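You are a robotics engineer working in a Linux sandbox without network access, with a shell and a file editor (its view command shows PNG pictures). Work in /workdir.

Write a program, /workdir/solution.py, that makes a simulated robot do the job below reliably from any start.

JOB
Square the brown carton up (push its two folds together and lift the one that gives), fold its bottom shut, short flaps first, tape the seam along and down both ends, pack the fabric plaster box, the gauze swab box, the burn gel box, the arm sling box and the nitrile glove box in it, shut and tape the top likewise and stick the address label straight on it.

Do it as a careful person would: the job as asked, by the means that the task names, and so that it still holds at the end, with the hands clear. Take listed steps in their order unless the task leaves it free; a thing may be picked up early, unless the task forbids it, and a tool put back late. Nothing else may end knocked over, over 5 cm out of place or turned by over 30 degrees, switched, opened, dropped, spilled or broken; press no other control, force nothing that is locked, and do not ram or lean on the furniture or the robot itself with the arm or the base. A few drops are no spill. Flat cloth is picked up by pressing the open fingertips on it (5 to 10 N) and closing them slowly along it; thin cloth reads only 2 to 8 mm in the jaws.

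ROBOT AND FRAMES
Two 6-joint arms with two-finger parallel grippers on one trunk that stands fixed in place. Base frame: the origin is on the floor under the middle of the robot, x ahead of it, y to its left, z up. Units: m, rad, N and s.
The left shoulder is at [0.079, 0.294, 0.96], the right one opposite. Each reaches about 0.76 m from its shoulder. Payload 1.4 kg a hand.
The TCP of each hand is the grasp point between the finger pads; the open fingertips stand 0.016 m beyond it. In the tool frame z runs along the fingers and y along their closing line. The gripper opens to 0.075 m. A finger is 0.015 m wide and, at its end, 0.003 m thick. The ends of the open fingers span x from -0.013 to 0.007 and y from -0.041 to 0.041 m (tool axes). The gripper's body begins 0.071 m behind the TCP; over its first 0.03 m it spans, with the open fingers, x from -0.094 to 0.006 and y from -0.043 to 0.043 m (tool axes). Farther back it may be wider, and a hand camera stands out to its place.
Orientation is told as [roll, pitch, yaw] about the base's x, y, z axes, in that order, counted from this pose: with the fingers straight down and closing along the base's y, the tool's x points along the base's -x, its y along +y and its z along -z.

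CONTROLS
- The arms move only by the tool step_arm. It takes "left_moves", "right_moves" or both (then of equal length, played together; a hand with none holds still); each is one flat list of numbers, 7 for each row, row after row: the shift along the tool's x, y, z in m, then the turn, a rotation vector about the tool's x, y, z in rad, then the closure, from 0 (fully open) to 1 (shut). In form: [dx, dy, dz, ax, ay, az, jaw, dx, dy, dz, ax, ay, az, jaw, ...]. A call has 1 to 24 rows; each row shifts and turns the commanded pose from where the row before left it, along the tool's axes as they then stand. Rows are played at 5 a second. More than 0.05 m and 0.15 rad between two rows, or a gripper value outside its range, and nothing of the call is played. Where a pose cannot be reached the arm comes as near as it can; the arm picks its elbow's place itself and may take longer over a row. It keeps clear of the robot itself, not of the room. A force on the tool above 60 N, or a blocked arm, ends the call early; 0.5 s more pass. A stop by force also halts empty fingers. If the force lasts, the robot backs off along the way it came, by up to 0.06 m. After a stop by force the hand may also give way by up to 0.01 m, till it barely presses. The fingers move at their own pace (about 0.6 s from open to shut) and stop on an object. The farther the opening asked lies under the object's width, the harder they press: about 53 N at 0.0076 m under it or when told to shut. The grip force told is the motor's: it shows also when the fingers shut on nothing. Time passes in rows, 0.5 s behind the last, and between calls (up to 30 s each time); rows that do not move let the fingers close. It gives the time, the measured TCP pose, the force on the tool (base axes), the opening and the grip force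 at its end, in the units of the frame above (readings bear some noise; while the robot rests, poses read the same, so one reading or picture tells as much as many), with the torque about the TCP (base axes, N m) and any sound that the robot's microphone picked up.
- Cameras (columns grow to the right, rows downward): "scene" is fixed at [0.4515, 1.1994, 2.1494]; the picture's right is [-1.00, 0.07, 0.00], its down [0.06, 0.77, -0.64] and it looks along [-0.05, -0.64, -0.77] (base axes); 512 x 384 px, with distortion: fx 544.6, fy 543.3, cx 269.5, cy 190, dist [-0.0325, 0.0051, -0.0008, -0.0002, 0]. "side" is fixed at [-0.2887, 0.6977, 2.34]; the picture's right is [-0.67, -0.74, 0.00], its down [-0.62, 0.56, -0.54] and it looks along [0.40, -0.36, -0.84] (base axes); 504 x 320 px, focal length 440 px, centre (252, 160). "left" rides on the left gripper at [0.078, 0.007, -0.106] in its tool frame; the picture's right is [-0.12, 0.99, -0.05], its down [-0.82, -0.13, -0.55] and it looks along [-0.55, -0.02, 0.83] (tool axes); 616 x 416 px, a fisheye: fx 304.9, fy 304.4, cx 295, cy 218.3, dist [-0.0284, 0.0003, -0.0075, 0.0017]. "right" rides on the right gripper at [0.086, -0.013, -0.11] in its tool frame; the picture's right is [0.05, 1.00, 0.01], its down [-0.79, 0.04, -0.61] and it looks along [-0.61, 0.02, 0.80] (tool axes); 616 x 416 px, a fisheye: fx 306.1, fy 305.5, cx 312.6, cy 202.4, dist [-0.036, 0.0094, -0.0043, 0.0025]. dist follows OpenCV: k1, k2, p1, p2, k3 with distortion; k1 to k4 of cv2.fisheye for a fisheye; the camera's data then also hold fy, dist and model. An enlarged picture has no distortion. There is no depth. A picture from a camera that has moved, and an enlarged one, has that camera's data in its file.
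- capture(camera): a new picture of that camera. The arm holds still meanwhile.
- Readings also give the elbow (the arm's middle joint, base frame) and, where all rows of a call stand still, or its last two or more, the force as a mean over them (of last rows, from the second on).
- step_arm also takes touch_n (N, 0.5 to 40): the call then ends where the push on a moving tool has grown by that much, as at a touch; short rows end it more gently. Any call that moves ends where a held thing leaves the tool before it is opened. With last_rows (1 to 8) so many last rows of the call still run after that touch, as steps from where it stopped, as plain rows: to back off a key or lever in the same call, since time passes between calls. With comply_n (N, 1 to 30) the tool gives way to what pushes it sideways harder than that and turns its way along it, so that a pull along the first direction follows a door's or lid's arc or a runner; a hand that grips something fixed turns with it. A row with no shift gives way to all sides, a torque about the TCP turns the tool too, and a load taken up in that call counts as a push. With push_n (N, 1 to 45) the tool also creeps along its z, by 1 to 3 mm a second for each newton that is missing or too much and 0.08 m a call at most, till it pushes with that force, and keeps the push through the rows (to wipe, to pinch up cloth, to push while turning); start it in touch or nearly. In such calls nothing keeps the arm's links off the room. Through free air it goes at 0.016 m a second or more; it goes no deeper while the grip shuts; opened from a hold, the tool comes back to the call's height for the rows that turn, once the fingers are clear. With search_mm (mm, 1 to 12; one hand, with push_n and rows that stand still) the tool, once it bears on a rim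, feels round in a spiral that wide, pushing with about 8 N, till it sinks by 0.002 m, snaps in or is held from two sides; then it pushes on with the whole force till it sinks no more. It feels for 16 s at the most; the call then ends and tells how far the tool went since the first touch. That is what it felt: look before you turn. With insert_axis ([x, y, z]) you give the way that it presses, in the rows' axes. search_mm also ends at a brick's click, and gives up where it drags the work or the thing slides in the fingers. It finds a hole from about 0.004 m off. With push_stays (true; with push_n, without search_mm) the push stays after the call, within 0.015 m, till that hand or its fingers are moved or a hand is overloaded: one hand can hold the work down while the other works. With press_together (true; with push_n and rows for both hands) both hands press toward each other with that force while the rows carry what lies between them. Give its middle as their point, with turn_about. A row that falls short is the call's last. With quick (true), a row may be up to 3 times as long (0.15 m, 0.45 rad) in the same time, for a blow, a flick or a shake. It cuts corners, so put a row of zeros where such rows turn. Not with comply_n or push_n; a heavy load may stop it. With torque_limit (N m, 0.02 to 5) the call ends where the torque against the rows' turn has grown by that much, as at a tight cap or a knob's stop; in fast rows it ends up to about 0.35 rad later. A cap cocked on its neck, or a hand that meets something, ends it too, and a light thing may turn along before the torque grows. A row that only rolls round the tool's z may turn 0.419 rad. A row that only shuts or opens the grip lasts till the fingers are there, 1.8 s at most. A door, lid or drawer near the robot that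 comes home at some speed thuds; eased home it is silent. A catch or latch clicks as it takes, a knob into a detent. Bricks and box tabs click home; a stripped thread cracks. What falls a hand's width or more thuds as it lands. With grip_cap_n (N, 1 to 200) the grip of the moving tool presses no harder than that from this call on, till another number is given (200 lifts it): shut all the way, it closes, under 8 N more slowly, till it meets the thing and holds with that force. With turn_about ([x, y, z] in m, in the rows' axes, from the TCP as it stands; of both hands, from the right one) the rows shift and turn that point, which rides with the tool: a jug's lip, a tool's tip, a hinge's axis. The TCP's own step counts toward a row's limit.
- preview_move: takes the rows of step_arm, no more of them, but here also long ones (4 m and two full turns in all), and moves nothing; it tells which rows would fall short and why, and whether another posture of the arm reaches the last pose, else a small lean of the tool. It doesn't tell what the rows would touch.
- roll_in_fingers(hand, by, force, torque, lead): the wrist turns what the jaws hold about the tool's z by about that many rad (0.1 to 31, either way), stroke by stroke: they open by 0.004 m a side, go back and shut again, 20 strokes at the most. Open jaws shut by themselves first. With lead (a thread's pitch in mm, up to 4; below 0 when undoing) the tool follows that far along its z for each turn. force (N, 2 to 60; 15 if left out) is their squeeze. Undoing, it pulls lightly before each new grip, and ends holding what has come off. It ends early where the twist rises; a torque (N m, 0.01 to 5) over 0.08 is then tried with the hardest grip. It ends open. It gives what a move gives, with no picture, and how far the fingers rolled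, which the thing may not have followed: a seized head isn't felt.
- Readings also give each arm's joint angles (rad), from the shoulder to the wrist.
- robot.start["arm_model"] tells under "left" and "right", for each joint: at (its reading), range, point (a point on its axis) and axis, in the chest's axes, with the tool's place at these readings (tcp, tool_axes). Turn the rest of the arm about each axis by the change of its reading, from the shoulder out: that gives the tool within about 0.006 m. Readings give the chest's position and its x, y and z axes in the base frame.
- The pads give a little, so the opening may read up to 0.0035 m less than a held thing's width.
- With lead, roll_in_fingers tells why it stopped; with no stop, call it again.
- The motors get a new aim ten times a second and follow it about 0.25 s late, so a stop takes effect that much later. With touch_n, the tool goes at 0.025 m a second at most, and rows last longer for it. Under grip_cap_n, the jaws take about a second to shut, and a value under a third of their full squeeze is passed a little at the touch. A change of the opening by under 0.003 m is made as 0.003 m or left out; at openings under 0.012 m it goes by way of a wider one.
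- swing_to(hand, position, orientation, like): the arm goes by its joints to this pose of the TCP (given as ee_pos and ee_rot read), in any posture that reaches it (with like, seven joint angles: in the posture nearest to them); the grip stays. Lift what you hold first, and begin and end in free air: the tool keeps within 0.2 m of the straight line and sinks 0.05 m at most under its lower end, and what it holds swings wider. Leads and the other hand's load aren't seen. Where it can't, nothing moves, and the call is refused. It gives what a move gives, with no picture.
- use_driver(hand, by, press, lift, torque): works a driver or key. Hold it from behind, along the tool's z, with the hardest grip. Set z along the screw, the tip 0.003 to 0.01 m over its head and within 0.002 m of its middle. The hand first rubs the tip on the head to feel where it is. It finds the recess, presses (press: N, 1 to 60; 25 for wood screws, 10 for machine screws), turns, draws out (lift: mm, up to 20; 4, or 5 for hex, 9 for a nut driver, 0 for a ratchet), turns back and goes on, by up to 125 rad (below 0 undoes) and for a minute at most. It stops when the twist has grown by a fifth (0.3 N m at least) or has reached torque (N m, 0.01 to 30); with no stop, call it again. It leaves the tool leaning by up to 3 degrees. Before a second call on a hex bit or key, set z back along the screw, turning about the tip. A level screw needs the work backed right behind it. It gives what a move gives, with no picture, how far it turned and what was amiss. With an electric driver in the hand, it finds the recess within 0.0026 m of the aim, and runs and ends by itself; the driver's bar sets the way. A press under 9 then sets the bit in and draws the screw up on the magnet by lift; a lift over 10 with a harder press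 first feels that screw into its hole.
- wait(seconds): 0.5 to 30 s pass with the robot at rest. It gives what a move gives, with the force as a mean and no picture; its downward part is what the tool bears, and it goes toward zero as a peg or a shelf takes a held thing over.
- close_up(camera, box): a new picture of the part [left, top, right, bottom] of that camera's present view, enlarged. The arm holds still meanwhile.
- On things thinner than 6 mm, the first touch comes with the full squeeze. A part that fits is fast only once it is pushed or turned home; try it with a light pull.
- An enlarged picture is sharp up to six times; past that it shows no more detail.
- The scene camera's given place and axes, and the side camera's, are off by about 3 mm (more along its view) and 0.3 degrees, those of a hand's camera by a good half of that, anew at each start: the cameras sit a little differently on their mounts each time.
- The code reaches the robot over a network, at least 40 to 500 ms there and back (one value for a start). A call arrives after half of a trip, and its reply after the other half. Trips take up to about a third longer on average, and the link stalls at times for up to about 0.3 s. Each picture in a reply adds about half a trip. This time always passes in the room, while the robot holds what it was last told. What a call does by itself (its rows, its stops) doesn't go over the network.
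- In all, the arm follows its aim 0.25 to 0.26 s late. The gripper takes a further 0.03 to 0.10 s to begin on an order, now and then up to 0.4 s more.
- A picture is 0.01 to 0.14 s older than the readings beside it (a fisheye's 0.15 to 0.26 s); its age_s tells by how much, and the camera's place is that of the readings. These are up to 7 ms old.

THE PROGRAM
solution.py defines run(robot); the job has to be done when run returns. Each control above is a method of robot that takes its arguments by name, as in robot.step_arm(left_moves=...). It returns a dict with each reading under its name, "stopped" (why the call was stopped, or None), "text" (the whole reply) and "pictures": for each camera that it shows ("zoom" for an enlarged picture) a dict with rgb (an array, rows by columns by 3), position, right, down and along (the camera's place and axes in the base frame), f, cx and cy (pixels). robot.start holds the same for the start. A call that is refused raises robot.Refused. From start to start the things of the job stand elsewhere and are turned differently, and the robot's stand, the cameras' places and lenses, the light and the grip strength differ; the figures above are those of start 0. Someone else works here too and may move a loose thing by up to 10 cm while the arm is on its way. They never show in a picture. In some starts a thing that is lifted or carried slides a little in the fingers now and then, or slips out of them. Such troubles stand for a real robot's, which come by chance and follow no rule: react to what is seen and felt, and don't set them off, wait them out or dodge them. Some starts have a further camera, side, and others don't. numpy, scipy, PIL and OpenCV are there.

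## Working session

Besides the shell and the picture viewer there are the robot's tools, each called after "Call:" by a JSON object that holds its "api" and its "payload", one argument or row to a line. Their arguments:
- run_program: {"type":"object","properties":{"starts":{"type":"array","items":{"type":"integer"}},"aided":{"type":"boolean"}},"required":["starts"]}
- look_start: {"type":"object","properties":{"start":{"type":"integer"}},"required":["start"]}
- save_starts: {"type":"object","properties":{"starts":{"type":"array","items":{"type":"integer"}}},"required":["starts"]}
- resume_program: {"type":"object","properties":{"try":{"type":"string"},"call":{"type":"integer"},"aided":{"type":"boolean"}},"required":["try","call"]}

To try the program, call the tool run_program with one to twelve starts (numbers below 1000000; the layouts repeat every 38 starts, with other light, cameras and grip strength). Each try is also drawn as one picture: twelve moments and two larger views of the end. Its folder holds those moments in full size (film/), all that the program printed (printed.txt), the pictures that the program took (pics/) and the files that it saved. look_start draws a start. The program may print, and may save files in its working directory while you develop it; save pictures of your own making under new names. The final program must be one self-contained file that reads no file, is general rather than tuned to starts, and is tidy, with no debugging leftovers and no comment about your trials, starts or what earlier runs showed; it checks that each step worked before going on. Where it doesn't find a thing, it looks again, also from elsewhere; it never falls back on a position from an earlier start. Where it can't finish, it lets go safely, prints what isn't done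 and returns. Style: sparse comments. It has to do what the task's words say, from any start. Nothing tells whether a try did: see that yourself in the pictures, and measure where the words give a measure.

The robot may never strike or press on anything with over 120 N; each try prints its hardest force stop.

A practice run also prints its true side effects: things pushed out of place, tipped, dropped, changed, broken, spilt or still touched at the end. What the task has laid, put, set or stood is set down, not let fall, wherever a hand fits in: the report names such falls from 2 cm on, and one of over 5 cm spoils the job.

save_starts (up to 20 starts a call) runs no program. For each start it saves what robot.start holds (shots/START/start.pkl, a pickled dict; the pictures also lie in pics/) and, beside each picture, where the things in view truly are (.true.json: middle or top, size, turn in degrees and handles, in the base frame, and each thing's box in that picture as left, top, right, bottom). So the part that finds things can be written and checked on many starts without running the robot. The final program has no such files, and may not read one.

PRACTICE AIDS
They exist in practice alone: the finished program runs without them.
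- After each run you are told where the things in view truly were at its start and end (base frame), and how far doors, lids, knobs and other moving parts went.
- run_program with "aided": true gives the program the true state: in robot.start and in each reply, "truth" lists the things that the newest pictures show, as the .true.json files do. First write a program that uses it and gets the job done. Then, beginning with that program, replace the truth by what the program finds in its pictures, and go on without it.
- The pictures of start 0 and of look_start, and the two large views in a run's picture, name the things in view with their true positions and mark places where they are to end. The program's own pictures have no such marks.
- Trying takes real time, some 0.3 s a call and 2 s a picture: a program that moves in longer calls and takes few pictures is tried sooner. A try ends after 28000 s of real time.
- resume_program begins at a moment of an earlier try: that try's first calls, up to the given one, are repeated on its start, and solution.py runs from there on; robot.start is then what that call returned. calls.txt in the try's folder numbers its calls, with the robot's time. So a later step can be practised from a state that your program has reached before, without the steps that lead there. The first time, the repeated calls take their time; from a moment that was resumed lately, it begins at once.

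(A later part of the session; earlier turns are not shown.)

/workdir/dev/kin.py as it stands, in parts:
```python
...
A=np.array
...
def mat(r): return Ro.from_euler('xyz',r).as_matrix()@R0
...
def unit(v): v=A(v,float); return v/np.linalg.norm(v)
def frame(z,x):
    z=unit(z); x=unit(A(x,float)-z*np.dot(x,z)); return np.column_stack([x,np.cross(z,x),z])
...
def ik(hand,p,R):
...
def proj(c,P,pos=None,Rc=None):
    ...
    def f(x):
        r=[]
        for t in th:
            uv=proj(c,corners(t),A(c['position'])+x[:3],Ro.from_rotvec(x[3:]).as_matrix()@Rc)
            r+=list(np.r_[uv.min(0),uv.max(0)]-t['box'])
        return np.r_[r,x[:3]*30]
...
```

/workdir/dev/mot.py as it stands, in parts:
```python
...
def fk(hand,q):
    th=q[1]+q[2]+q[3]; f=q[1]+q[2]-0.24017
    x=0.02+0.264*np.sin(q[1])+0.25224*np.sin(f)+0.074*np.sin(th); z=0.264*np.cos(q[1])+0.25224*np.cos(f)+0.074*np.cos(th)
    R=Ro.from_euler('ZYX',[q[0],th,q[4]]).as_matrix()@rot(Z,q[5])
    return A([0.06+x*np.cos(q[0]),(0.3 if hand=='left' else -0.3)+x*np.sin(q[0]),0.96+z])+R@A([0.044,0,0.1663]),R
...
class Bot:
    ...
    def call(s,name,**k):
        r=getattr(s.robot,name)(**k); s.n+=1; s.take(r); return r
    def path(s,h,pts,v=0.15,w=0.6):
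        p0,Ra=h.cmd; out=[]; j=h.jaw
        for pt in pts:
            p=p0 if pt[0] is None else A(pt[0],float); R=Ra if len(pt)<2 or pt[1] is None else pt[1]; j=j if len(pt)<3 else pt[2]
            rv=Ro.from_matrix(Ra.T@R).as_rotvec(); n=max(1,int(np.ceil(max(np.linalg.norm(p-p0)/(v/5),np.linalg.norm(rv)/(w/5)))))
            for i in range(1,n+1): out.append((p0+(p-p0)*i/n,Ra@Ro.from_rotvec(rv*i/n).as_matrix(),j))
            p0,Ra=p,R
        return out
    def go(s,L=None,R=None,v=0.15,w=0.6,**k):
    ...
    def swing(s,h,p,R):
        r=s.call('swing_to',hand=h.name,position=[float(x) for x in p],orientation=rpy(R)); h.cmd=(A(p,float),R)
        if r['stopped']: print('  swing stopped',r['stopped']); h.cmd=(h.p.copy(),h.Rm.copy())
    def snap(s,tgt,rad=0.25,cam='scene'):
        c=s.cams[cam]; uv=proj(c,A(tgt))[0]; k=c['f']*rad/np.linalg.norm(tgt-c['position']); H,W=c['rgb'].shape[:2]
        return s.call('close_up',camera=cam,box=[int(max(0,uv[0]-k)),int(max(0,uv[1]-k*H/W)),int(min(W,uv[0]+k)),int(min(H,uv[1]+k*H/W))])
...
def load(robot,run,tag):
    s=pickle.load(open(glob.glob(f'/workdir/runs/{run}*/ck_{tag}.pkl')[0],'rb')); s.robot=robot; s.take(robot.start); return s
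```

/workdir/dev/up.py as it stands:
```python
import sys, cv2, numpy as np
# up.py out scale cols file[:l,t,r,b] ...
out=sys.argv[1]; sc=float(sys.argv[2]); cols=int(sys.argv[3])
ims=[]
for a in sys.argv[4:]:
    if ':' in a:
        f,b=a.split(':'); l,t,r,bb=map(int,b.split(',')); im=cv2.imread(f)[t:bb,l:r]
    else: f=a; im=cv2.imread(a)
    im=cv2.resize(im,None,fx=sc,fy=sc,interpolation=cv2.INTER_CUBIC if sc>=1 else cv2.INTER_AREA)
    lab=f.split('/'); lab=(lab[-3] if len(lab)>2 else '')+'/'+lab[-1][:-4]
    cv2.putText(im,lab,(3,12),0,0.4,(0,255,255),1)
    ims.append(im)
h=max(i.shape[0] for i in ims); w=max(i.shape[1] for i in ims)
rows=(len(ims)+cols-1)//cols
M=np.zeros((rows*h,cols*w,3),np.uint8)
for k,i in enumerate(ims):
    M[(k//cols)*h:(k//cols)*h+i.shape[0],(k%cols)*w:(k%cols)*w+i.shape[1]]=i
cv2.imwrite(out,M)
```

View /workdir/view/a.png

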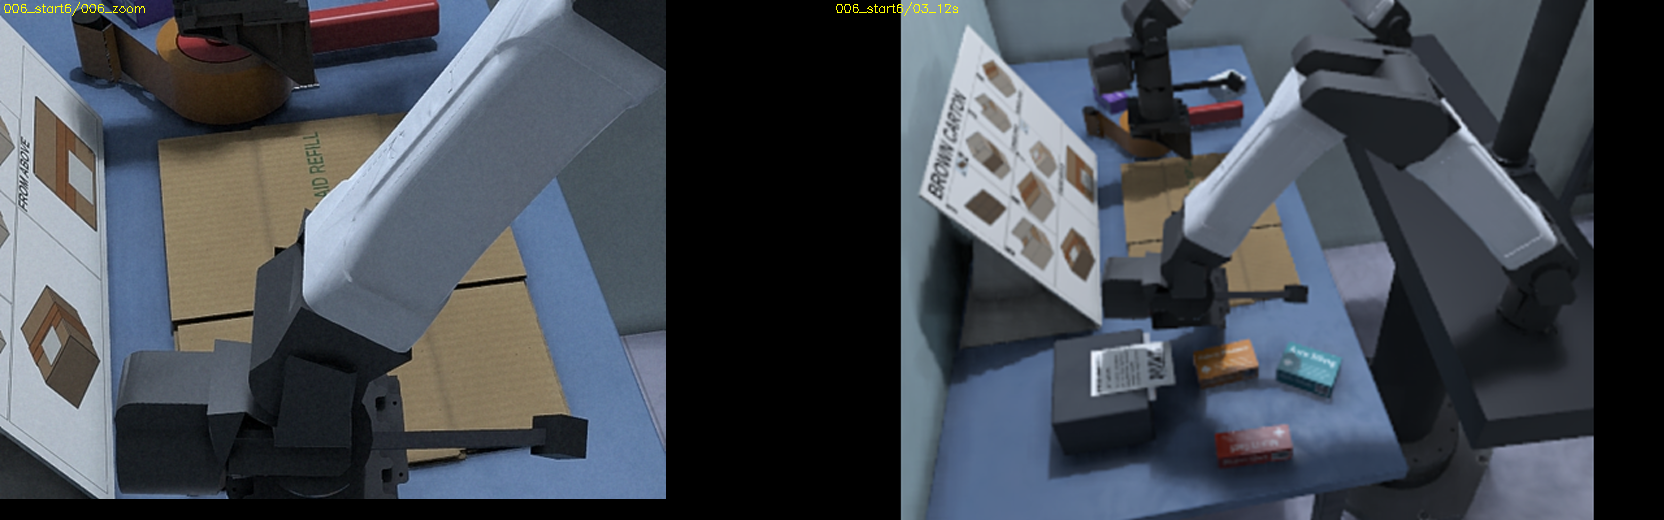

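```bash
cd /workdir && cat > solution.py <<'E'
import sys; sys.path.insert(0,'/workdir/dev')
from mot import *
def run(robot):
    b=Bot(robot); c=b.T['brown carton']; zt=c['foot_top_z'][0]; C=A(c['centre'])
    rng=np.random.default_rng(0); D=[]
    park=lambda h:(A([0.2,0.52*(1 if h is b.L else -1),1.0]),mat([0,-0.2,0.9*(1 if h is b.L else -1)]))
    for h in(b.L,b.R): b.swing(h,*park(h))
    for t in([0.1,0.15,0],[0.1,-0.2,0],[0.2,-0.1,0.1]):
        D.append(('scene',b.snap(C+t,0.3)))
        D.append(('side',b.snap(C+t,0.3,'side')))
    for h in(b.L,b.R):
        P=[]
        while len(P)<26:
            p=A([rng.uniform(0.3,0.5),rng.uniform(-0.3,0.3),rng.uniform(0.9,1.05)]); R=mat([rng.uniform(-0.8,0.8),rng.uniform(-1.1,0.2),rng.uniform(-2,2)])
            al=R@[-0.6,0,0.8]
            if ik(h.name,p,R)[1]>0.1 and al[0]>0.1 and al[2]<-0.35 and abs((p+0.25*al)[1])<0.3: P.append((p,R))
        q=ik(h.name,*park(h))[0]
        while P:
            i=int(np.argmin([np.linalg.norm(ik(h.name,*x)[0]-q) for x in P])); x=P.pop(i); q=ik(h.name,*x)[0]
            try: b.swing(h,*x)
            except robot.Refused as e: print(e); continue
            r=b.r; D.append((h.name,dict(r,**b.call('capture',camera=h.name))))
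        b.swing(h,*park(h))
    print(b.call('capture',camera='left').keys())
    pickle.dump((robot.start,D),open('cal.pkl','wb'))
    G=[]
    cam=b.cams['scene']['position']; p=A([0.36,-0.05,0.92]); d=unit(p-cam); dn=unit(-Z+d*d[2])
    for x,j in((-X,0),(-X,1),(-d,1),(-d,0),(d,0)):
        R=frame(dn,x)
        try: b.swing(b.R,p,R)
        except robot.Refused as e: print(e); continue
        b.go(R=[(p,R,j)]*3); r=b.r; G.append(dict(r,**b.snap(p-0.1*dn,0.22)))
    pickle.dump(G,open('grip.pkl','wb'))
E
```

```text
(no output)
```

Call:
{"api": "run_program", "payload": {
  "starts": [6,1,3],
  "aided": true
}}

```text
start 6: the program ran to its end; ended at 84 s after 126 calls; force stops 0; side effects: none; picture: runs/008_start6/film.png
truly, at the start (base frame, m): brown carton middle [0.426, 0.04, 0.748], turned -86.0 degrees; fabric plaster box middle [0.422, 0.256, 0.758], turned -172.0 degrees; brown carton inside top [0.381, 0.037, 0.824], turned -86.0 degrees; gauze swab box middle [0.345, -0.452, 0.763], turned 34.0 degrees; burn gel box middle [0.402, 0.38, 0.76], turned 1.0 degrees; arm sling box middle [0.315, 0.28, 0.76], turned 151.0 degrees; nitrile glove box middle [0.589, -0.439, 0.761], turned 120.0 degrees; address label middle [0.537, 0.292, 0.821], turned -86.0 degrees; brown carton left bottom flap middle [0.339, 0.07, 0.754], turned to 0.0 degrees (shut 90.0, open 0.0); brown carton front bottom flap middle [0.337, 0.034, 0.748], turned to 0.0 degrees (shut 90.0, open 0.0); brown carton left wall middle [0.424, 0.075, 0.754], turned to 2.0 degrees (shut 90.0, open 0.0); brown carton left top flap middle [0.509, 0.08, 0.754], turned to 0.0 degrees (shut 90.0, open 0.0); brown carton front top flap middle [0.515, 0.045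, 0.748], turned to 0.0 degrees (shut 90.0, open 0.0); red tape gun middle [0.476, -0.301, 0.775], turned 8.0 degrees; brown carton back bottom flap middle [0.346, -0.115, 0.757], turned to 0.0 degrees (shut 90.0, open 0.0); brown carton back wall middle [0.435, -0.11, 0.757], turned to 178.0 degrees (shut 90.0, open 0.0)
truly, at the end (base frame, m): brown carton middle [0.426, 0.04, 0.748], turned -86.0 degrees; fabric plaster box middle [0.422, 0.256, 0.758], turned -172.0 degrees; brown carton inside top [0.381, 0.037, 0.824], turned -86.0 degrees; gauze swab box middle [0.345, -0.452, 0.763], turned 34.0 degrees; burn gel box middle [0.402, 0.38, 0.76], turned 1.0 degrees; arm sling box middle [0.315, 0.28, 0.76], turned 151.0 degrees; nitrile glove box middle [0.589, -0.439, 0.761], turned 120.0 degrees; address label middle [0.537, 0.292, 0.821], turned -86.0 degrees; brown carton back bottom flap middle [0.346, -0.115, 0.757], turned to 0.0 degrees (shut 90.0, open 0.0); brown carton back wall middle [0.435, -0.11, 0.757], turned to 178.0 degrees (shut 90.0, open 0.0); brown carton front bottom flap middle [0.337, 0.034, 0.748], turned to 0.0 degrees (shut 90.0, open 0.0); brown carton left bottom flap middle [0.339, 0.07, 0.754], turned to 0.0 degrees (shut 90.0, open 0.0); brown carton left wall middle [0.424, 0.075, 0.754], turned to 2.0 degrees (shut 90.0, open 0.0); brown carton back top flap middle [0.524, -0.105, 0.757], turned to 0.0 degrees (shut 90.0, open 0.0); brown carton front top flap middle [0.515, 0.045, 0.748], turned to 0.0 degrees (shut 90.0, open 0.0); brown carton left top flap middle [0.509, 0.08, 0.754], turned to 0.0 degrees (shut 90.0, open 0.0)
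truly, parts that move: brown carton left bottom flap turns from 90 (shut) to 0 (open) degrees: 0 at the start, 0 to 0 on the way, 0 at the end; brown carton front bottom flap turns from 90 (shut) to 0 (open) degrees: 0 at the start, 0 to 0 on the way, 0 at the end; brown carton left wall turns from 90 (shut) to 0 (open) degrees: 2 at the start, 2 to 2 on the way, 2 at the end; brown carton left top flap turns from 90 (shut) to 0 (open) degrees: 0 at the start, 0 to 0 on the way, 0 at the end; brown carton front top flap turns from 90 (shut) to 0 (open) degrees: 0 at the start, 0 to 0 on the way, 0 at the end; brown carton back bottom flap turns from 90 (shut) to 0 (open) degrees: 0 at the start, 0 to 0 on the way, 0 at the end; brown carton back wall turns from 90 (shut) to 0 (open) degrees: 178 at the start, 178 to 178 on the way, 178 at the end; brown carton right bottom flap turns from 90 (shut) to 0 (open) degrees: -0 at the start, -0 to -0 on the way, -0 at the end
dict_keys(['stopped', 'text', 'taken', 'truth', 'pictures'])
it found no way there; nothing moved
it found no way there; nothing moved

start 1: the program ran to its end; ended at 74 s after 126 calls; force stops 0; side effects: none; picture: runs/008_start1/film.png
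truly, at the start (base frame, m): brown carton middle [0.449, -0.013, 0.733], turned -83.0 degrees; fabric plaster box middle [0.444, -0.491, 0.743], turned -47.0 degrees; brown carton inside top [0.405, -0.018, 0.809], turned -83.0 degrees; gauze swab box middle [0.507, 0.26, 0.749], turned -18.0 degrees; burn gel box middle [0.377, 0.138, 0.745], turned -113.0 degrees; arm sling box middle [0.62, -0.474, 0.745], turned 102.0 degrees; nitrile glove box middle [0.371, 0.323, 0.746], turned -136.0 degrees; address label middle [0.621, 0.225, 0.806], turned -75.0 degrees; red tape gun middle [0.537, -0.319, 0.76], turned -4.0 degrees; brown carton right bottom flap middle [0.386, -0.207, 0.735], turned to -0.0 degrees (shut 90.0, open 0.0); brown carton back bottom flap middle [0.378, -0.172, 0.742], turned to 0.0 degrees (shut 90.0, open 0.0); brown carton right wall middle [0.471, -0.197, 0.735], turned to 2.0 degrees (shut 90.0, open 0.0); brown carton back wall middle [0.466, -0.162, 0.742], turned to 178.0 degrees (shut 90.0, open 0.0)
truly, at the end (base frame, m): brown carton middle [0.449, -0.013, 0.733], turned -83.0 degrees; fabric plaster box middle [0.444, -0.491, 0.743], turned -47.0 degrees; brown carton inside top [0.405, -0.018, 0.809], turned -83.0 degrees; gauze swab box middle [0.507, 0.26, 0.749], turned -18.0 degrees; burn gel box middle [0.377, 0.138, 0.745], turned -113.0 degrees; arm sling box middle [0.62, -0.474, 0.745], turned 102.0 degrees; nitrile glove box middle [0.371, 0.323, 0.746], turned -136.0 degrees; address label middle [0.621, 0.225, 0.806], turned -75.0 degrees; brown carton front bottom flap middle [0.361, -0.023, 0.733], turned to 0.0 degrees (shut 90.0, open 0.0); brown carton left bottom flap middle [0.361, 0.012, 0.739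], turned to 0.0 degrees (shut 90.0, open 0.0); brown carton left wall middle [0.445, 0.022, 0.739], turned to 2.0 degrees (shut 90.0, open 0.0); brown carton back bottom flap middle [0.378, -0.172, 0.742], turned to 0.0 degrees (shut 90.0, open 0.0); brown carton back wall middle [0.466, -0.162, 0.742], turned to 178.0 degrees (shut 90.0, open 0.0); brown carton left top flap middle [0.529, 0.032, 0.739], turned to 0.0 degrees (shut 90.0, open 0.0); brown carton front top flap middle [0.537, -0.003, 0.733], turned to 0.0 degrees (shut 90.0, open 0.0); brown carton back top flap middle [0.555, -0.152, 0.742], turned to 0.0 degrees (shut 90.0, open 0.0)
truly, parts that move: brown carton right bottom flap turns from 90 (shut) to 0 (open) degrees: -0 at the start, -0 to -0 on the way, -0 at the end; brown carton back bottom flap turns from 90 (shut) to 0 (open) degrees: 0 at the start, 0 to 0 on the way, 0 at the end; brown carton right wall turns from 90 (shut) to 0 (open) degrees: 2 at the start, 2 to 2 on the way, 2 at the end; brown carton back wall turns from 90 (shut) to 0 (open) degrees: 178 at the start, 178 to 178 on the way, 178 at the end; brown carton left bottom flap turns from 90 (shut) to 0 (open) degrees: 0 at the start, 0 to 0 on the way, 0 at the end; brown carton left wall turns from 90 (shut) to 0 (open) degrees: 2 at the start, 2 to 2 on the way, 2 at the end; brown carton front bottom flap turns from 90 (shut) to 0 (open) degrees: 0 at the start, 0 to 0 on the way, 0 at the end; brown carton left top flap turns from 90 (shut) to 0 (open) degrees: 0 at the start, 0 to 0 on the way, 0 at the end
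dict_keys(['stopped', 'text', 'taken', 'truth', 'pictures'])
it found no way there; nothing moved
it found no way there; nothing moved

start 3: the program ran to its end; ended at 80 s after 130 calls; force stops 0; side effects: none; picture: runs/008_start3/film.png
truly, at the start (base frame, m): brown carton middle [0.437, -0.109, 0.736], turned -103.0 degrees; fabric plaster box middle [0.482, 0.125, 0.746], turned 171.0 degrees; brown carton inside top [0.394, -0.099, 0.813], turned -103.0 degrees; gauze swab box middle [0.368, 0.096, 0.752], turned 158.0 degrees; burn gel box middle [0.388, -0.652, 0.748], turned -19.0 degrees; arm sling box middle [0.45, 0.047, 0.748], turned -178.0 degrees; nitrile glove box middle [0.184, -0.568, 0.749], turned 81.0 degrees; address label middle [0.615, 0.102, 0.809], turned -103.0 degrees; brown carton back bottom flap middle [0.318, -0.235, 0.745], turned to 0.0 degrees (shut 90.0, open 0.0); brown carton back wall middle [0.404, -0.255, 0.745], turned to 178.0 degrees (shut 90.0, open 0.0); brown carton back top flap middle [0.491, -0.275, 0.745], turned to 0.0 degrees (shut 90.0, open 0.0); brown carton front bottom flap middle [0.351, -0.089, 0.736], turned to 0.0 degrees (shut 90.0, open 0.0); brown carton left bottom flap middle [0.362, -0.056, 0.743], turned to 0.0 degrees (shut 90.0, open 0.0); red tape gun middle [0.395, -0.467, 0.763], turned -53.0 degrees; brown carton left wall middle [0.445, -0.075, 0.743], turned to 2.0 degrees (shut 90.0, open 0.0); brown carton front top flap middle [0.524, -0.129, 0.736], turned to 0.0 degrees (shut 90.0, open 0.0)
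truly, at the end (base frame, m): brown carton middle [0.437, -0.109, 0.736], turned -103.0 degrees; fabric plaster box middle [0.482, 0.125, 0.746], turned 171.0 degrees; brown carton inside top [0.394, -0.099, 0.813], turned -103.0 degrees; gauze swab box middle [0.368, 0.096, 0.752], turned 158.0 degrees; burn gel box middle [0.388, -0.652, 0.748], turned -19.0 degrees; arm sling box middle [0.45, 0.047, 0.748], turned -178.0 degrees; nitrile glove box middle [0.184, -0.568, 0.749], turned 81.0 degrees; address label middle [0.615, 0.102, 0.809], turned -103.0 degrees; brown carton left bottom flap middle [0.362, -0.056, 0.743], turned to 0.0 degrees (shut 90.0, open 0.0); brown carton front bottom flap middle [0.351, -0.089, 0.736], turned to 0.0 degrees (shut 90.0, open 0.0); brown carton left wall middle [0.445, -0.075, 0.743], turned to 2.0 degrees (shut 90.0, open 0.0); brown carton left top flap middle [0.528, -0.093, 0.743], turned to 0.0 degrees (shut 90.0, open 0.0); brown carton front top flap middle [0.524, -0.129, 0.736], turned to 0.0 degrees (shut 90.0, open 0.0); brown carton back bottom flap middle [0.318, -0.235, 0.745], turned to 0.0 degrees (shut 90.0, open 0.0); brown carton back wall middle [0.404, -0.255, 0.745], turned to 178.0 degrees (shut 90.0, open 0.0); brown carton back top flap middle [0.491, -0.275, 0.745], turned to 0.0 degrees (shut 90.0, open 0.0)
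truly, parts that move: brown carton back bottom flap turns from 90 (shut) to 0 (open) degrees: 0 at the start, 0 to 0 on the way, 0 at the end; brown carton back wall turns from 90 (shut) to 0 (open) degrees: 178 at the start, 178 to 178 on the way, 178 at the end; brown carton back top flap turns from 90 (shut) to 0 (open) degrees: 0 at the start, 0 to 0 on the way, 0 at the end; brown carton front bottom flap turns from 90 (shut) to 0 (open) degrees: 0 at the start, 0 to 0 on the way, 0 at the end; brown carton left bottom flap turns from 90 (shut) to 0 (open) degrees: 0 at the start, 0 to 0 on the way, 0 at the end; brown carton left wall turns from 90 (shut) to 0 (open) degrees: 2 at the start, 2 to 2 on the way, 2 at the end; brown carton front top flap turns from 90 (shut) to 0 (open) degrees: 0 at the start, 0 to 0 on the way, 0 at the end; brown carton left top flap turns from 90 (shut) to 0 (open) degrees: 0 at the start, 0 to 0 on the way, 0 at the end
dict_keys(['stopped', 'text', 'taken', 'truth', 'pictures'])
```

```bash
cd /workdir
python3 - <<'E'
import sys; sys.path.insert(0,'dev')
from mot import *
import cv2
G=pickle.load(open('runs/008_start3/grip.pkl','rb'))
ims=[]
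for k,g in enumerate(G):
    c=g['pictures']['zoom']; R=mat(g['right_ee_rot']); p=A(g['right_ee_pos'])
    d=R.T@unit(p-c['position']); print(d)
    s=1600; us,vs=np.meshgrid(np.arange(-0.17,0.15,1/s),np.arange(-0.3,0.04,1/s))
    P=np.stack([us,0*us,vs],-1) if abs(d[1])>0.7 else np.stack([0*us-0.03,us,vs],-1)
    uv=proj(c,P.reshape(-1,3)@R.T+p).reshape(*us.shape,2).astype(np.float32)
    im=cv2.remap(c['rgb'][...,::-1].copy(),uv[...,0],uv[...,1],cv2.INTER_CUBIC); im=(255*(im/255.)**0.55).astype(np.uint8)
    for a in np.arange(-0.16,0.15,0.02):
        for z in np.arange(-0.28,0.04,0.02): cv2.circle(im,(int((a+0.17)*s),int((z+0.3)*s)),2 if abs(a)<1e-3 or abs(z)<1e-3 else 1,(0,0,255) if abs(a)<1e-3 or abs(z)<1e-3 else (0,255,0),-1)
    ims.append(im)
cv2.imwrite('view/a.png',np.hstack([ims[1],ims[2],ims[3]]))
E
```

```text
[-0.1832 -0.983   0.0139]
[-0.1866 -0.9824  0.0098]
[-1.     -0.0005  0.0049]
[-1.      0.0018  0.0061]
[ 0.9997 -0.021   0.0111]
```

View /workdir/view/a.png

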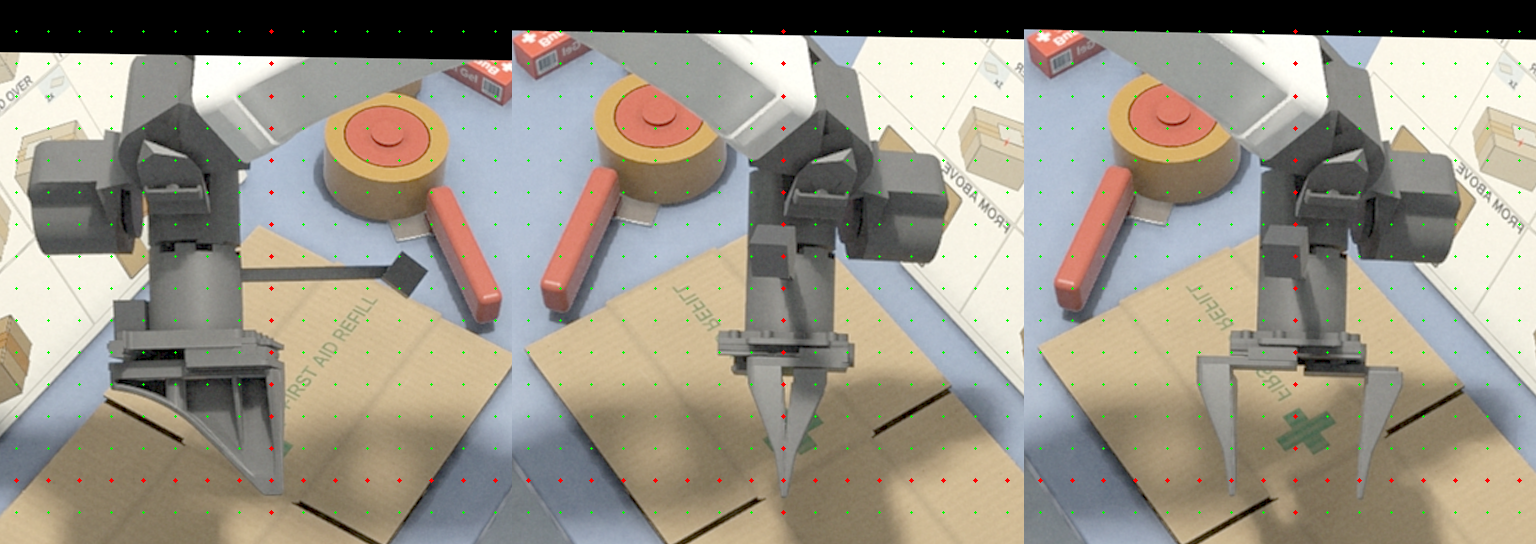

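```bash
cd /workdir
cat > dev/ba.py <<'E'
import sys; sys.path.insert(0,'/workdir/dev')
from mot import *
import cv2, scipy.sparse as sp
from scipy.sparse.csgraph import connected_components
def rays(c,uv):
    uv=np.asarray(uv,float).reshape(-1,2); xy=(uv-[c['cx'],c['cy']])/[c['f'],c.get('fy',c['f'])]; d=c.get('dist')
    if c.get('model')=='fisheye':
        r=np.hypot(*xy.T)+1e-12; t=r.copy()
        for _ in range(8): t2=t*t; t=r/(1+t2*(d[0]+t2*(d[1]+t2*(d[2]+t2*d[3]))))
        return np.column_stack([xy*(np.sin(t)/r)[:,None],np.cos(t)])
    if c.get('model')=='radial': xy=cv2.undistortPoints(xy[:,None],np.eye(3),A(d,float))[:,0]
    v=np.column_stack([xy,np.ones(len(xy))]); return v/np.linalg.norm(v,axis=1)[:,None]
def axes(c):
    u,_,v=np.linalg.svd(np.column_stack([c['right'],c['down'],c['along']])); return u@v
sift=cv2.SIFT_create(1500,contrastThreshold=0.02,enable_precise_upscale=True)
def feats(c):
    k,d=sift.detectAndCompute(cv2.cvtColor(c['rgb'],cv2.COLOR_RGB2GRAY),None)
    return rays(c,[p.pt for p in k]),np.sqrt(d/d.sum(1,keepdims=True))
def tracks(C,poses):
    F=[feats(c) for c in C]; off=np.cumsum([0]+[len(f[0]) for f in F]); E=[]
    for i in range(len(C)):
        for j in range(i):
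            S=F[i][1]@F[j][1].T; b=S.argmax(1); a=np.arange(len(b)); s1=S[a,b]; mut=S.argmax(0)[b]==a; S[a,b]=0
            ok=mut&((1-s1)<0.6*(1-S.max(1))); a=a[ok]; b=b[ok]
            ra=F[i][0][a]@poses[i][1].T; rb=F[j][0][b]@poses[j][1].T; t=poses[j][0]-poses[i][0]
            if np.linalg.norm(t)<1e-4: ok=np.linalg.norm(ra-rb,axis=1)<0.002; E+=list(zip(a[ok]+off[i],b[ok]+off[j])); continue
            ok=(np.abs(np.cross(ra,rb)@unit(t))<0.15)&(F[i][0][a,2]>0.3)&(F[j][0][b,2]>0.3)&(np.linalg.norm(F[i][0][a]-F[j][0][b],axis=1)>0.01); a=a[ok]; b=b[ok]
            if len(a)<12: continue
            _,m=cv2.findEssentialMat(F[i][0][a,:2]/F[i][0][a,2:],F[j][0][b,:2]/F[j][0][b,2:],np.eye(3),cv2.RANSAC,0.99,0.003)
            if m is None or m.sum()<10: continue
            m=m.ravel()>0; E+=list(zip(a[m]+off[i],b[m]+off[j]))
    E=A(E); n,lab=connected_components(sp.coo_matrix((np.ones(len(E)),E.T),(off[-1],)*2),directed=False)
    cam=np.repeat(np.arange(len(C)),np.diff(off)); r=np.vstack([f[0] for f in F]); keep=np.bincount(lab)[lab]>=3
    return cam[keep],np.unique(lab[keep],return_inverse=True)[1],r[keep]
def skew(v):
    S=np.zeros((len(v),3,3)); S[:,0,1]=-v[:,2];S[:,0,2]=v[:,1];S[:,1,2]=-v[:,0]; return S-S.transpose(0,2,1)
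def adjust(poses_of,sig,cam,pt,r,foc,iters=30):
    x=np.zeros(len(sig)); N=pt.max()+1; I=np.eye(3)
    p,R=poses_of(x); d=np.einsum('nij,nj->ni',R[cam],r); M=I-d[:,:,None]*d[:,None]
    H=np.zeros((N,3,3)); g=np.zeros((N,3)); np.add.at(H,pt,M+1e-3*I); np.add.at(g,pt,np.einsum('nij,nj->ni',M,p[cam])+1e-3*(p[cam]+0.4*d)); P=np.linalg.solve(H,g[...,None])[...,0]
    for it in range(iters):
        p,R=poses_of(x); K=len(p); D=np.zeros((K*6,len(x)))
        for k in range(len(x)):
            y=x.copy(); y[k]+=1e-5; p2,R2=poses_of(y); D[:,k]=np.hstack([p2-p,Ro.from_matrix(R2@R.transpose(0,2,1)).as_rotvec()]).ravel()/1e-5
        d=np.einsum('nij,nj->ni',R[cam],r); v=P[pt]-p[cam]; L=np.linalg.norm(v,axis=1); v/=L[:,None]; f=foc[cam]
        e=(v-d)*f[:,None]; en=np.linalg.norm(e,axis=1); c=max(0.7,20*0.75**it); w=1/(1+(en/c)**2)/c**2*(L>0.08)
        Jp=(I-v[:,:,None]*v[:,None])*(f/L)[:,None,None]; Jc=np.concatenate([-Jp,skew(d)*f[:,None,None]],2)
        V=np.zeros((N,3,3))+I*10; np.add.at(V,pt,w[:,None,None]*Jp@Jp); gp=np.zeros((N,3)); np.add.at(gp,pt,w[:,None]*np.einsum('nij,ni->nj',Jp,e))
        U=np.zeros((K,6,6)); np.add.at(U,cam,w[:,None,None]*Jc.transpose(0,2,1)@Jc); gc=np.zeros((K,6)); np.add.at(gc,cam,w[:,None]*np.einsum('nij,ni->nj',Jc,e))
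        W=np.zeros((N,K,6,3)); np.add.at(W,(pt,cam),w[:,None,None]*Jc.transpose(0,2,1)@Jp); W=W.reshape(N,K*6,3); Vi=np.linalg.inv(V); WV=W@Vi
        S=sp.block_diag(list(U)).toarray()-np.tensordot(WV,W,([0,2],[0,2])); gs=gc.ravel()-np.einsum('nij,nj->i',WV,gp)
        dx=-np.linalg.solve(D.T@S@D+np.diag(1/sig**2),D.T@gs+x/sig**2); x+=dx
        P-=np.einsum('nij,nj->ni',Vi,gp+np.einsum('nij,i->nj',W,D@dx))
    return x,P,en
def qof(r,h): return ik(h,r[h+'_ee_pos'],mat(r[h+'_ee_rot']))[0]
if __name__=='__main__':
    st,D=pickle.load(open(sys.argv[1]+'/cal.pkl','rb'))
    C=[list(r['pictures'].values())[0] for _,r in D]; p0=A([c['position'] for c in C]); Ra=A([axes(c) for c in C])
    t=time.time(); cam,pt,r=tracks(C,list(zip(p0,Ra))); print(len(cam),pt.max(),time.time()-t)
    idx=A([0 if n=='scene' else 1 if n=='side' else i-4 for i,(n,_) in enumerate(D)])
    sig=np.r_[[0.003]*3,[0.005]*3,[0.003]*3,[0.005]*3,np.tile([0.01]*3+[0.05]*3,idx.max()-1)]
    def po(x):
        x=x.reshape(-1,6)[idx]; return p0+x[:,:3],Ro.from_rotvec(x[:,3:]).as_matrix()@Ra
    x,P,en=adjust(po,sig,cam,pt,r,A([c['f'] for c in C])); print(np.median(en),(en<1.5).mean(),time.time()-t,np.bincount(cam[en<1.5],minlength=len(C)),x[:12])
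    pickle.dump((po(x),P,cam,pt,r,en),open(sys.argv[1]+'/ba.pkl','wb'))
E
for s in 6 1 3; do python3 dev/ba.py runs/008_start$s; done
```

```text
21374 2184 23.78673768043518
0.49364606553140084 0.6908861233274072 26.659714221954346 [ 42 140  78  78  72 124 400 298 312 234 246 350 210 210 200 247 262 319 359 283 236 327 155 217 374 341 417 404 517 251 449 166 188 310 119 164 285 212 140 239 301 293 293 249 374 249 161 199 278
 415 270 305 285 305 149 256 183 227] [-0.0083 -0.0001 -0.0047 -0.0047 -0.0041  0.0059  0.0006 -0.0023  0.0019 -0.0045 -0.0032  0.0025]
20922 2012 20.323548793792725
0.502769511439582 0.6785680145301597 23.19644832611084 [ 52  51  84 101 112 164 287 326 286 242 219 316 238 245 269 183 259 290 347 266 299 327 148 202 325 303 319 339 425 237 345 177 200 271 182 177 279 286 133 241 271 244 255 244 314 227 194 235 260
 351 280 301 253 277 136 297 261 245] [ 0.0003 -0.001   0.0035  0.0022 -0.0038 -0.0066  0.0017  0.0006 -0.001   0.002  -0.0023 -0.0046]
21302 2477 21.46858835220337
0.39430720862620006 0.7565486808750352 24.413465976715088 [191  43 205  25 273  36 248 450 421 305 288 308 273 270 335 178 124 172 314 186 136 296 247 181 193 355 174 475 445 279 201 236 267 319 218 253 439 395 221 323 426 350 383 372 301 225 298 331 306
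 251 440 374 340 291 283 177 443 227] [-0.0056  0.0022 -0.0014  0.0045 -0.0078 -0.0061 -0.0019 -0.0019 -0.0014 -0.0021  0.0014 -0.0082]
```

```bash
cd /workdir && cat > dev/an.py <<'E'
from ba import *
def chain(hand,q):
    Rz=rot(Z,q[0]); b=A([0.06,0.3 if hand=='left' else -0.3,0.96]); y=Rz@Y
    p2=b+Rz@[0.02,0,0]; R2=Rz@rot(Y,q[1]); p3=p2+R2@[0,0,0.264]; R3=R2@rot(Y,q[2]); p4=p3+R3@[-0.06,0,0.245]; R4=R3@rot(Y,q[3]); p5=p4+R4@[0,0,0.074]; R5=R4@rot(X,q[4]); R6=R5@rot(Z,q[5])
    J=[(b,Z),(p2,y),(p3,y),(p4,y),(p5,R4@X),(p5,R5@Z)]
    M=[(0,b),(1.47,p2+R2@[0,0,0.132]),(0.98,p3+R3@[-0.054,0,0.121]),(0.47,p4+R4@[-0.055,0,0.06]),(0.40,p5),(0.55,p5+R6@[0,0,0.075])]
    return A([sum(a@np.cross(c-p,-9.81*m*Z) for m,c in M[i:]) for i,(p,a) in enumerate(J)])
if __name__=='__main__':
  im=np.full((6*170,6*250,3),255,np.uint8); row=0
  for run in sys.argv[1:]:
    st,D=pickle.load(open(run+'/cal.pkl','rb')); (p,R),*_=pickle.load(open(run+'/ba.pkl','rb'))
    for h in('left','right'):
        Q=[];E=[];T=[]
        for i,(n,r) in enumerate(D):
            if n!=h: continue
            c=r['pictures'][h]; Rm=mat(r[h+'_ee_rot']); mp=Rm.T@(c['position']-r[h+'_ee_pos']); mR=Rm.T@axes(c)
            Rt=R[i]@mR.T; q=qof(r,h); Q.append(q); E.append(ik(h,p[i]-Rt@mp,Rt)[0]-q); T.append(chain(h,q))
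        Q,E,T=A(Q),np.degrees(E),A(T); print(h,E.mean(0).round(2),E.std(0).round(2))
        mv=np.sign(np.diff(Q,axis=0,prepend=Q[:1]))
        for j in range(6):
            x=T[:,j] if 0<j<5 else Q[:,j]; m=np.abs(x).max()
            cv2.rectangle(im,(j*250,row*170),(j*250+249,row*170+169),(0,0,0)); cv2.line(im,(j*250+125,row*170),(j*250+125,row*170+169),(200,200,200))
            for a,e,s in zip(x,E[:,j]-np.median(E[:,j]),mv[:,j]): cv2.circle(im,(int(j*250+125+a/m*115),int(row*170+85-np.clip(e*50,-83,83))),3,(0,0,255) if s>0 else (255,0,0),-1)
        row+=1
  cv2.imwrite('view/a.png',im)
E
python3 dev/an.py runs/008_start{6,1,3}
```

```text
left [-0.3   1.75 -1.67  2.27 -0.85  4.03] [0.46 0.97 2.   1.36 0.25 0.54]
right [-0.76  0.13 -0.36  1.39 -1.03  1.16] [0.57 0.57 1.08 0.64 0.28 0.65]
left [ 0.98 -0.39  0.56 -0.21  1.38 -2.92] [0.38 0.66 1.3  0.89 0.59 0.58]
right [-0.14 -0.37  0.34 -0.34 -1.14 -0.46] [0.32 0.48 0.66 0.52 0.52 0.43]
left [ 0.67  1.9  -2.51  3.97 -0.34  1.88] [0.35 0.69 1.46 0.98 0.47 0.62]
right [-0.21  1.27 -1.48  2.93 -0.23 -3.08] [0.36 0.34 0.76 0.57 0.38 0.36]
```

View /workdir/view/a.png

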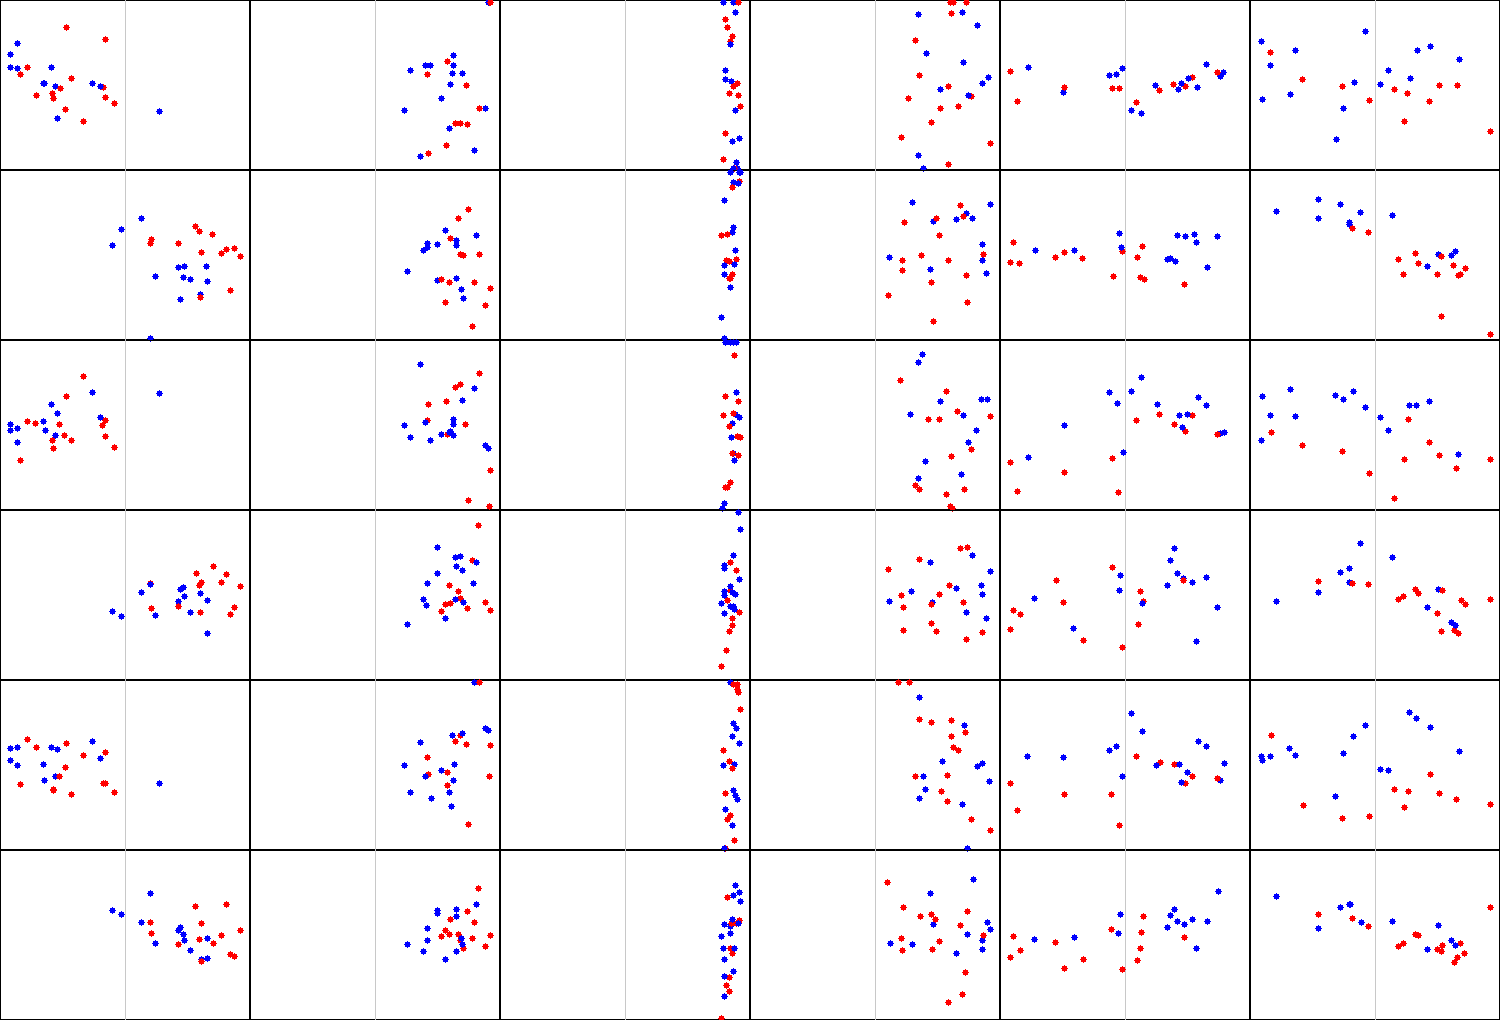

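```bash
cd /workdir && cat > dev/an2.py <<'E'
from an import *
from scipy.optimize import least_squares
np.set_printoptions(precision=2)
for run in sys.argv[1:]:
    st,D=pickle.load(open(run+'/cal.pkl','rb')); (p,R),*_=pickle.load(open(run+'/ba.pkl','rb'))
    O=[]
    for k,h in enumerate(('left','right')):
        last=None
        for i,(n,r) in enumerate(D):
            if n!=h: continue
            c=r['pictures'][h]; Rm=mat(r[h+'_ee_rot']); mp=Rm.T@(c['position']-r[h+'_ee_pos']); mR=Rm.T@axes(c); q=qof(r,h)
            if last is not None: O.append((k,h,q,chain(h,q),np.sign(q-last),mp,mR,p[i],R[i]))
            last=q
    for name,on in(('off+mount',[1,0,0,1,0,0,0]),('+comp',[1,1,0,1,0,0,0]),('+dir',[1,1,1,1,0,0,0]),('+dir+sgn',[1,1,1,1,0,1,0]),('+base',[1,1,1,1,1,1,0]),('+gain',[1,1,1,1,0,1,1])):
        S=A([[.02,.02,.02,.05,.05,.05],[.003]*3+[.02]*3,[.005]*6,[.002]*3+[.003]*3,[.002]*3+[.005]*3,[0,0,0,0,.005,0],[.01]*6])*A(on)[:,None]
        sig=np.r_[[.005]*3,[.01]*4,S.ravel(),S.ravel()]; act=sig>0
        def f(y,show=False):
            x=np.zeros(len(sig)); x[act]=y*sig[act]; G=Ro.from_rotvec(x[3:6]).as_matrix(); res=[]; c0=A([0.4,0,0.8])
            for k,h,q,t,d,mp,mR,pc,Rc in O:
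                a=x[7:].reshape(2,7,6)[k]; pt,Rt=fk(h,q+a[0]+a[1]*t+a[2]*d+a[5]*np.tanh(t/0.02)+a[6]*(q-[0,.6,1.4,.8,0,0])); B=Ro.from_rotvec(a[4,3:]).as_matrix(); b0=A([.06,.3-.6*k,.9]); pt=b0+B@(pt-b0)+a[4,:3]; Rt=B@Rt
                res.append(np.r_[(pt+Rt@(mp+a[3,:3])-(c0+(1+x[6])*G@(pc-c0)+x[:3]))/.001,Ro.from_matrix(Rt@Ro.from_rotvec(a[3,3:]).as_matrix()@mR@(G@Rc).T).as_rotvec()/.003])
            if show: return A(res),x
            return np.r_[np.ravel(res),y]
        s=least_squares(f,np.zeros(act.sum()),max_nfev=4); res,x=f(s.x,True)
        print(run[-6:],name,'mm',res[:,:3].std(0),'deg',np.degrees(res[:,3:].std(0)*.003),'gauge',x[:3]*1000,x[6]*100)
        if name=='+dir+sgn':
            for a in x[7:].reshape(2,7,6): print('   off',np.degrees(a[0]),'comp',np.degrees(a[1,1:5]),'dir',np.degrees(a[2]),'sg',np.degrees(a[5,4]).round(2),'mount',a[3]*1000)
E
python3 dev/an2.py runs/008_start{6,1,3}
```

```text
start6 off+mount mm [1.37 1.31 0.87] deg [0.23 0.2  0.3 ] gauge [-2.41  8.3  -1.17] 0.2650058524627325
start6 +comp mm [1.27 1.32 0.83] deg [0.13 0.15 0.28] gauge [-3.91  7.56 -2.13] 0.3086376599670262
start6 +dir mm [1.21 1.3  0.75] deg [0.11 0.12 0.23] gauge [-3.82  7.38 -1.97] 0.3120683098318973
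start6 +dir+sgn mm [1.2  1.3  0.75] deg [0.11 0.12 0.23] gauge [-3.85  7.42 -2.  ] 0.31229347753627745
   off [ 0.27  0.45 -0.08  2.38 -0.63  4.7 ] comp [0.02 0.   0.31 0.72] dir [-0.04 -0.05 -0.08 -0.06 -0.1  -0.11] sg 0.05 mount [-2.24  2.97  1.44  0.9  -2.54 -0.66]
   off [ 0.11 -0.08  0.01  0.6  -1.07  2.28] comp [0.05 0.01 0.67 1.49] dir [ 0.03 -0.08 -0.04 -0.   -0.1  -0.21] sg 0.0 mount [-3.72  1.3  -1.91 -2.42  0.5  -0.18]
start6 +base mm [1.16 1.28 0.72] deg [0.11 0.12 0.23] gauge [-3.37  6.79 -0.1 ] 0.19989345673434739
start6 +gain mm [1.19 1.28 0.72] deg [0.11 0.11 0.23] gauge [-3.52  7.67 -2.27] 0.5124961842809466
start1 off+mount mm [1.49 1.61 1.84] deg [0.4  0.37 0.4 ] gauge [ 0.76 -0.88 -2.11] 0.06913193811398824
start1 +comp mm [1.45 1.56 1.61] deg [0.29 0.31 0.38] gauge [-1.89 -1.42 -2.48] 0.16319082761363074
start1 +dir mm [1.27 1.41 1.3 ] deg [0.25 0.23 0.29] gauge [-1.5  -1.78 -1.69] 0.06722023914439595
start1 +dir+sgn mm [1.26 1.4  1.25] deg [0.24 0.23 0.29] gauge [-1.66 -1.59 -1.87] 0.07201165703362075
   off [ 0.68 -0.15  1.19  0.39  1.23 -4.  ] comp [ 0.05 -0.24  0.59  0.3 ] dir [-0.1  -0.12 -0.2  -0.13 -0.29 -0.33] sg 0.3 mount [-1.89  0.24  0.38 -0.45 -4.26 -0.4 ]
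   off [-0.55 -0.12  0.23 -0.73 -1.83 -1.19] comp [ 0.08 -0.06  0.81  1.47] dir [ 0.03 -0.04 -0.03 -0.09 -0.21 -0.23] sg -0.13 mount [-0.15 -0.86 -2.4  -3.18 -3.42  0.2 ]
start1 +base mm [1.21 1.26 1.18] deg [0.21 0.2  0.28] gauge [-1.   -2.82 -3.69] 0.3337448142105456
start1 +gain mm [1.17 1.36 1.2 ] deg [0.23 0.22 0.29] gauge [-2.3  -1.73 -0.68] -0.2909489010043015
start3 off+mount mm [1.61 1.65 1.64] deg [0.38 0.32 0.42] gauge [-7.68  1.12 -2.53] 0.22887724922031022
start3 +comp mm [1.53 1.67 1.57] deg [0.29 0.26 0.4 ] gauge [-9.73  0.58 -3.34] 0.3042331812890869
start3 +dir mm [1.29 1.55 1.34] deg [0.22 0.19 0.3 ] gauge [-9.29 -0.2  -2.71] 0.2523049760529216
start3 +dir+sgn mm [1.28 1.54 1.33] deg [0.21 0.19 0.29] gauge [-9.39 -0.09 -2.83] 0.25465004819386955
   off [ 0.31  0.32  0.86  3.01 -0.16  0.67] comp [ 0.04 -0.11  0.54 -0.27] dir [-0.11 -0.12 -0.11 -0.01 -0.29 -0.38] sg 0.17 mount [-1.85  1.41 -2.11 -0.5  -3.59 -0.39]
   off [ 0.24  0.36 -0.23  2.47 -0.26 -3.11] comp [ 0.06 -0.03  0.75  2.  ] dir [ 0.08 -0.08 -0.07 -0.11 -0.21 -0.2 ] sg -0.05 mount [ 0.35 -1.31 -1.46 -5.24  3.11  0.19]
start3 +base mm [1.27 1.53 1.28] deg [0.2  0.19 0.29] gauge [-8.53  0.05 -1.2 ] 0.18578031679144538
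start3 +gain mm [1.27 1.53 1.29] deg [0.21 0.19 0.28] gauge [-9.21  0.33 -2.5 ] 0.44310451950245433
```

```bash
cd /workdir
cat > solution.py <<'E'
import sys; sys.path.insert(0,'/workdir/dev')
from mot import *
def run(robot):
    b=Bot(robot); zt=0.746
    np.set_printoptions(precision=1)
    h=b.R; q=A([0.3,0.5,1.5,0.9,0,0])
    Q=lambda:ik('right',h.p,h.Rm)[0]
    b.go(R=[fk('right',q)])
    for n,d in((8,1),(8,-1),(2,-1),(2,1),(20,0.3),(20,-0.3),(1,-0.03),(1,-0.03),(1,-0.03)):
        dq=A([1,-1,1,-1,1,1])*0.15*d
        b.go(R=[fk('right',q+dq*(i+1)/n) for i in range(n)],v=0.25,w=0.75); q=q+dq
        e=(Q()-q)*1000; b.call('wait',seconds=1)
        print(n,d,e,(Q()-q)*1000-e,h.f,A(b.r['right_moment'])*10)
    print((A(b.r['right_joint angles'])[[0,1,3,4,5,6]]-Q()-[0,0,0,0,np.pi/2,0])*1000)
    def J(q):
        p,R=fk('right',q); return A([np.r_[(fk('right',q+e*1e-5)[0]-p),Ro.from_matrix(fk('right',q+e*1e-5)[1]@R.T).as_rotvec()] for e in np.eye(6)]).T/1e-5
    for o in([0,-0.6,0.5],[0.6,0,0.5]):
        RR=mat(o); P=lambda z:[(A([0.38,-0.08,zt+0.016+z]),RR,1)]
        b.go(R=P(0.1))
        for z in(0.02,-0.01,-0.03):
            b.go(R=P(z)+P(z)*4,v=0.05); e=Q()-ik('right',*h.cmd)[0]; F=np.r_[b.r['right_mean force'],b.r['right_moment']]; t=J(Q()).T@F
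            print(z,e*1000,F[:3],'k',t/e)
        b.go(R=P(0.1))
E
```

```text
(no output)
```

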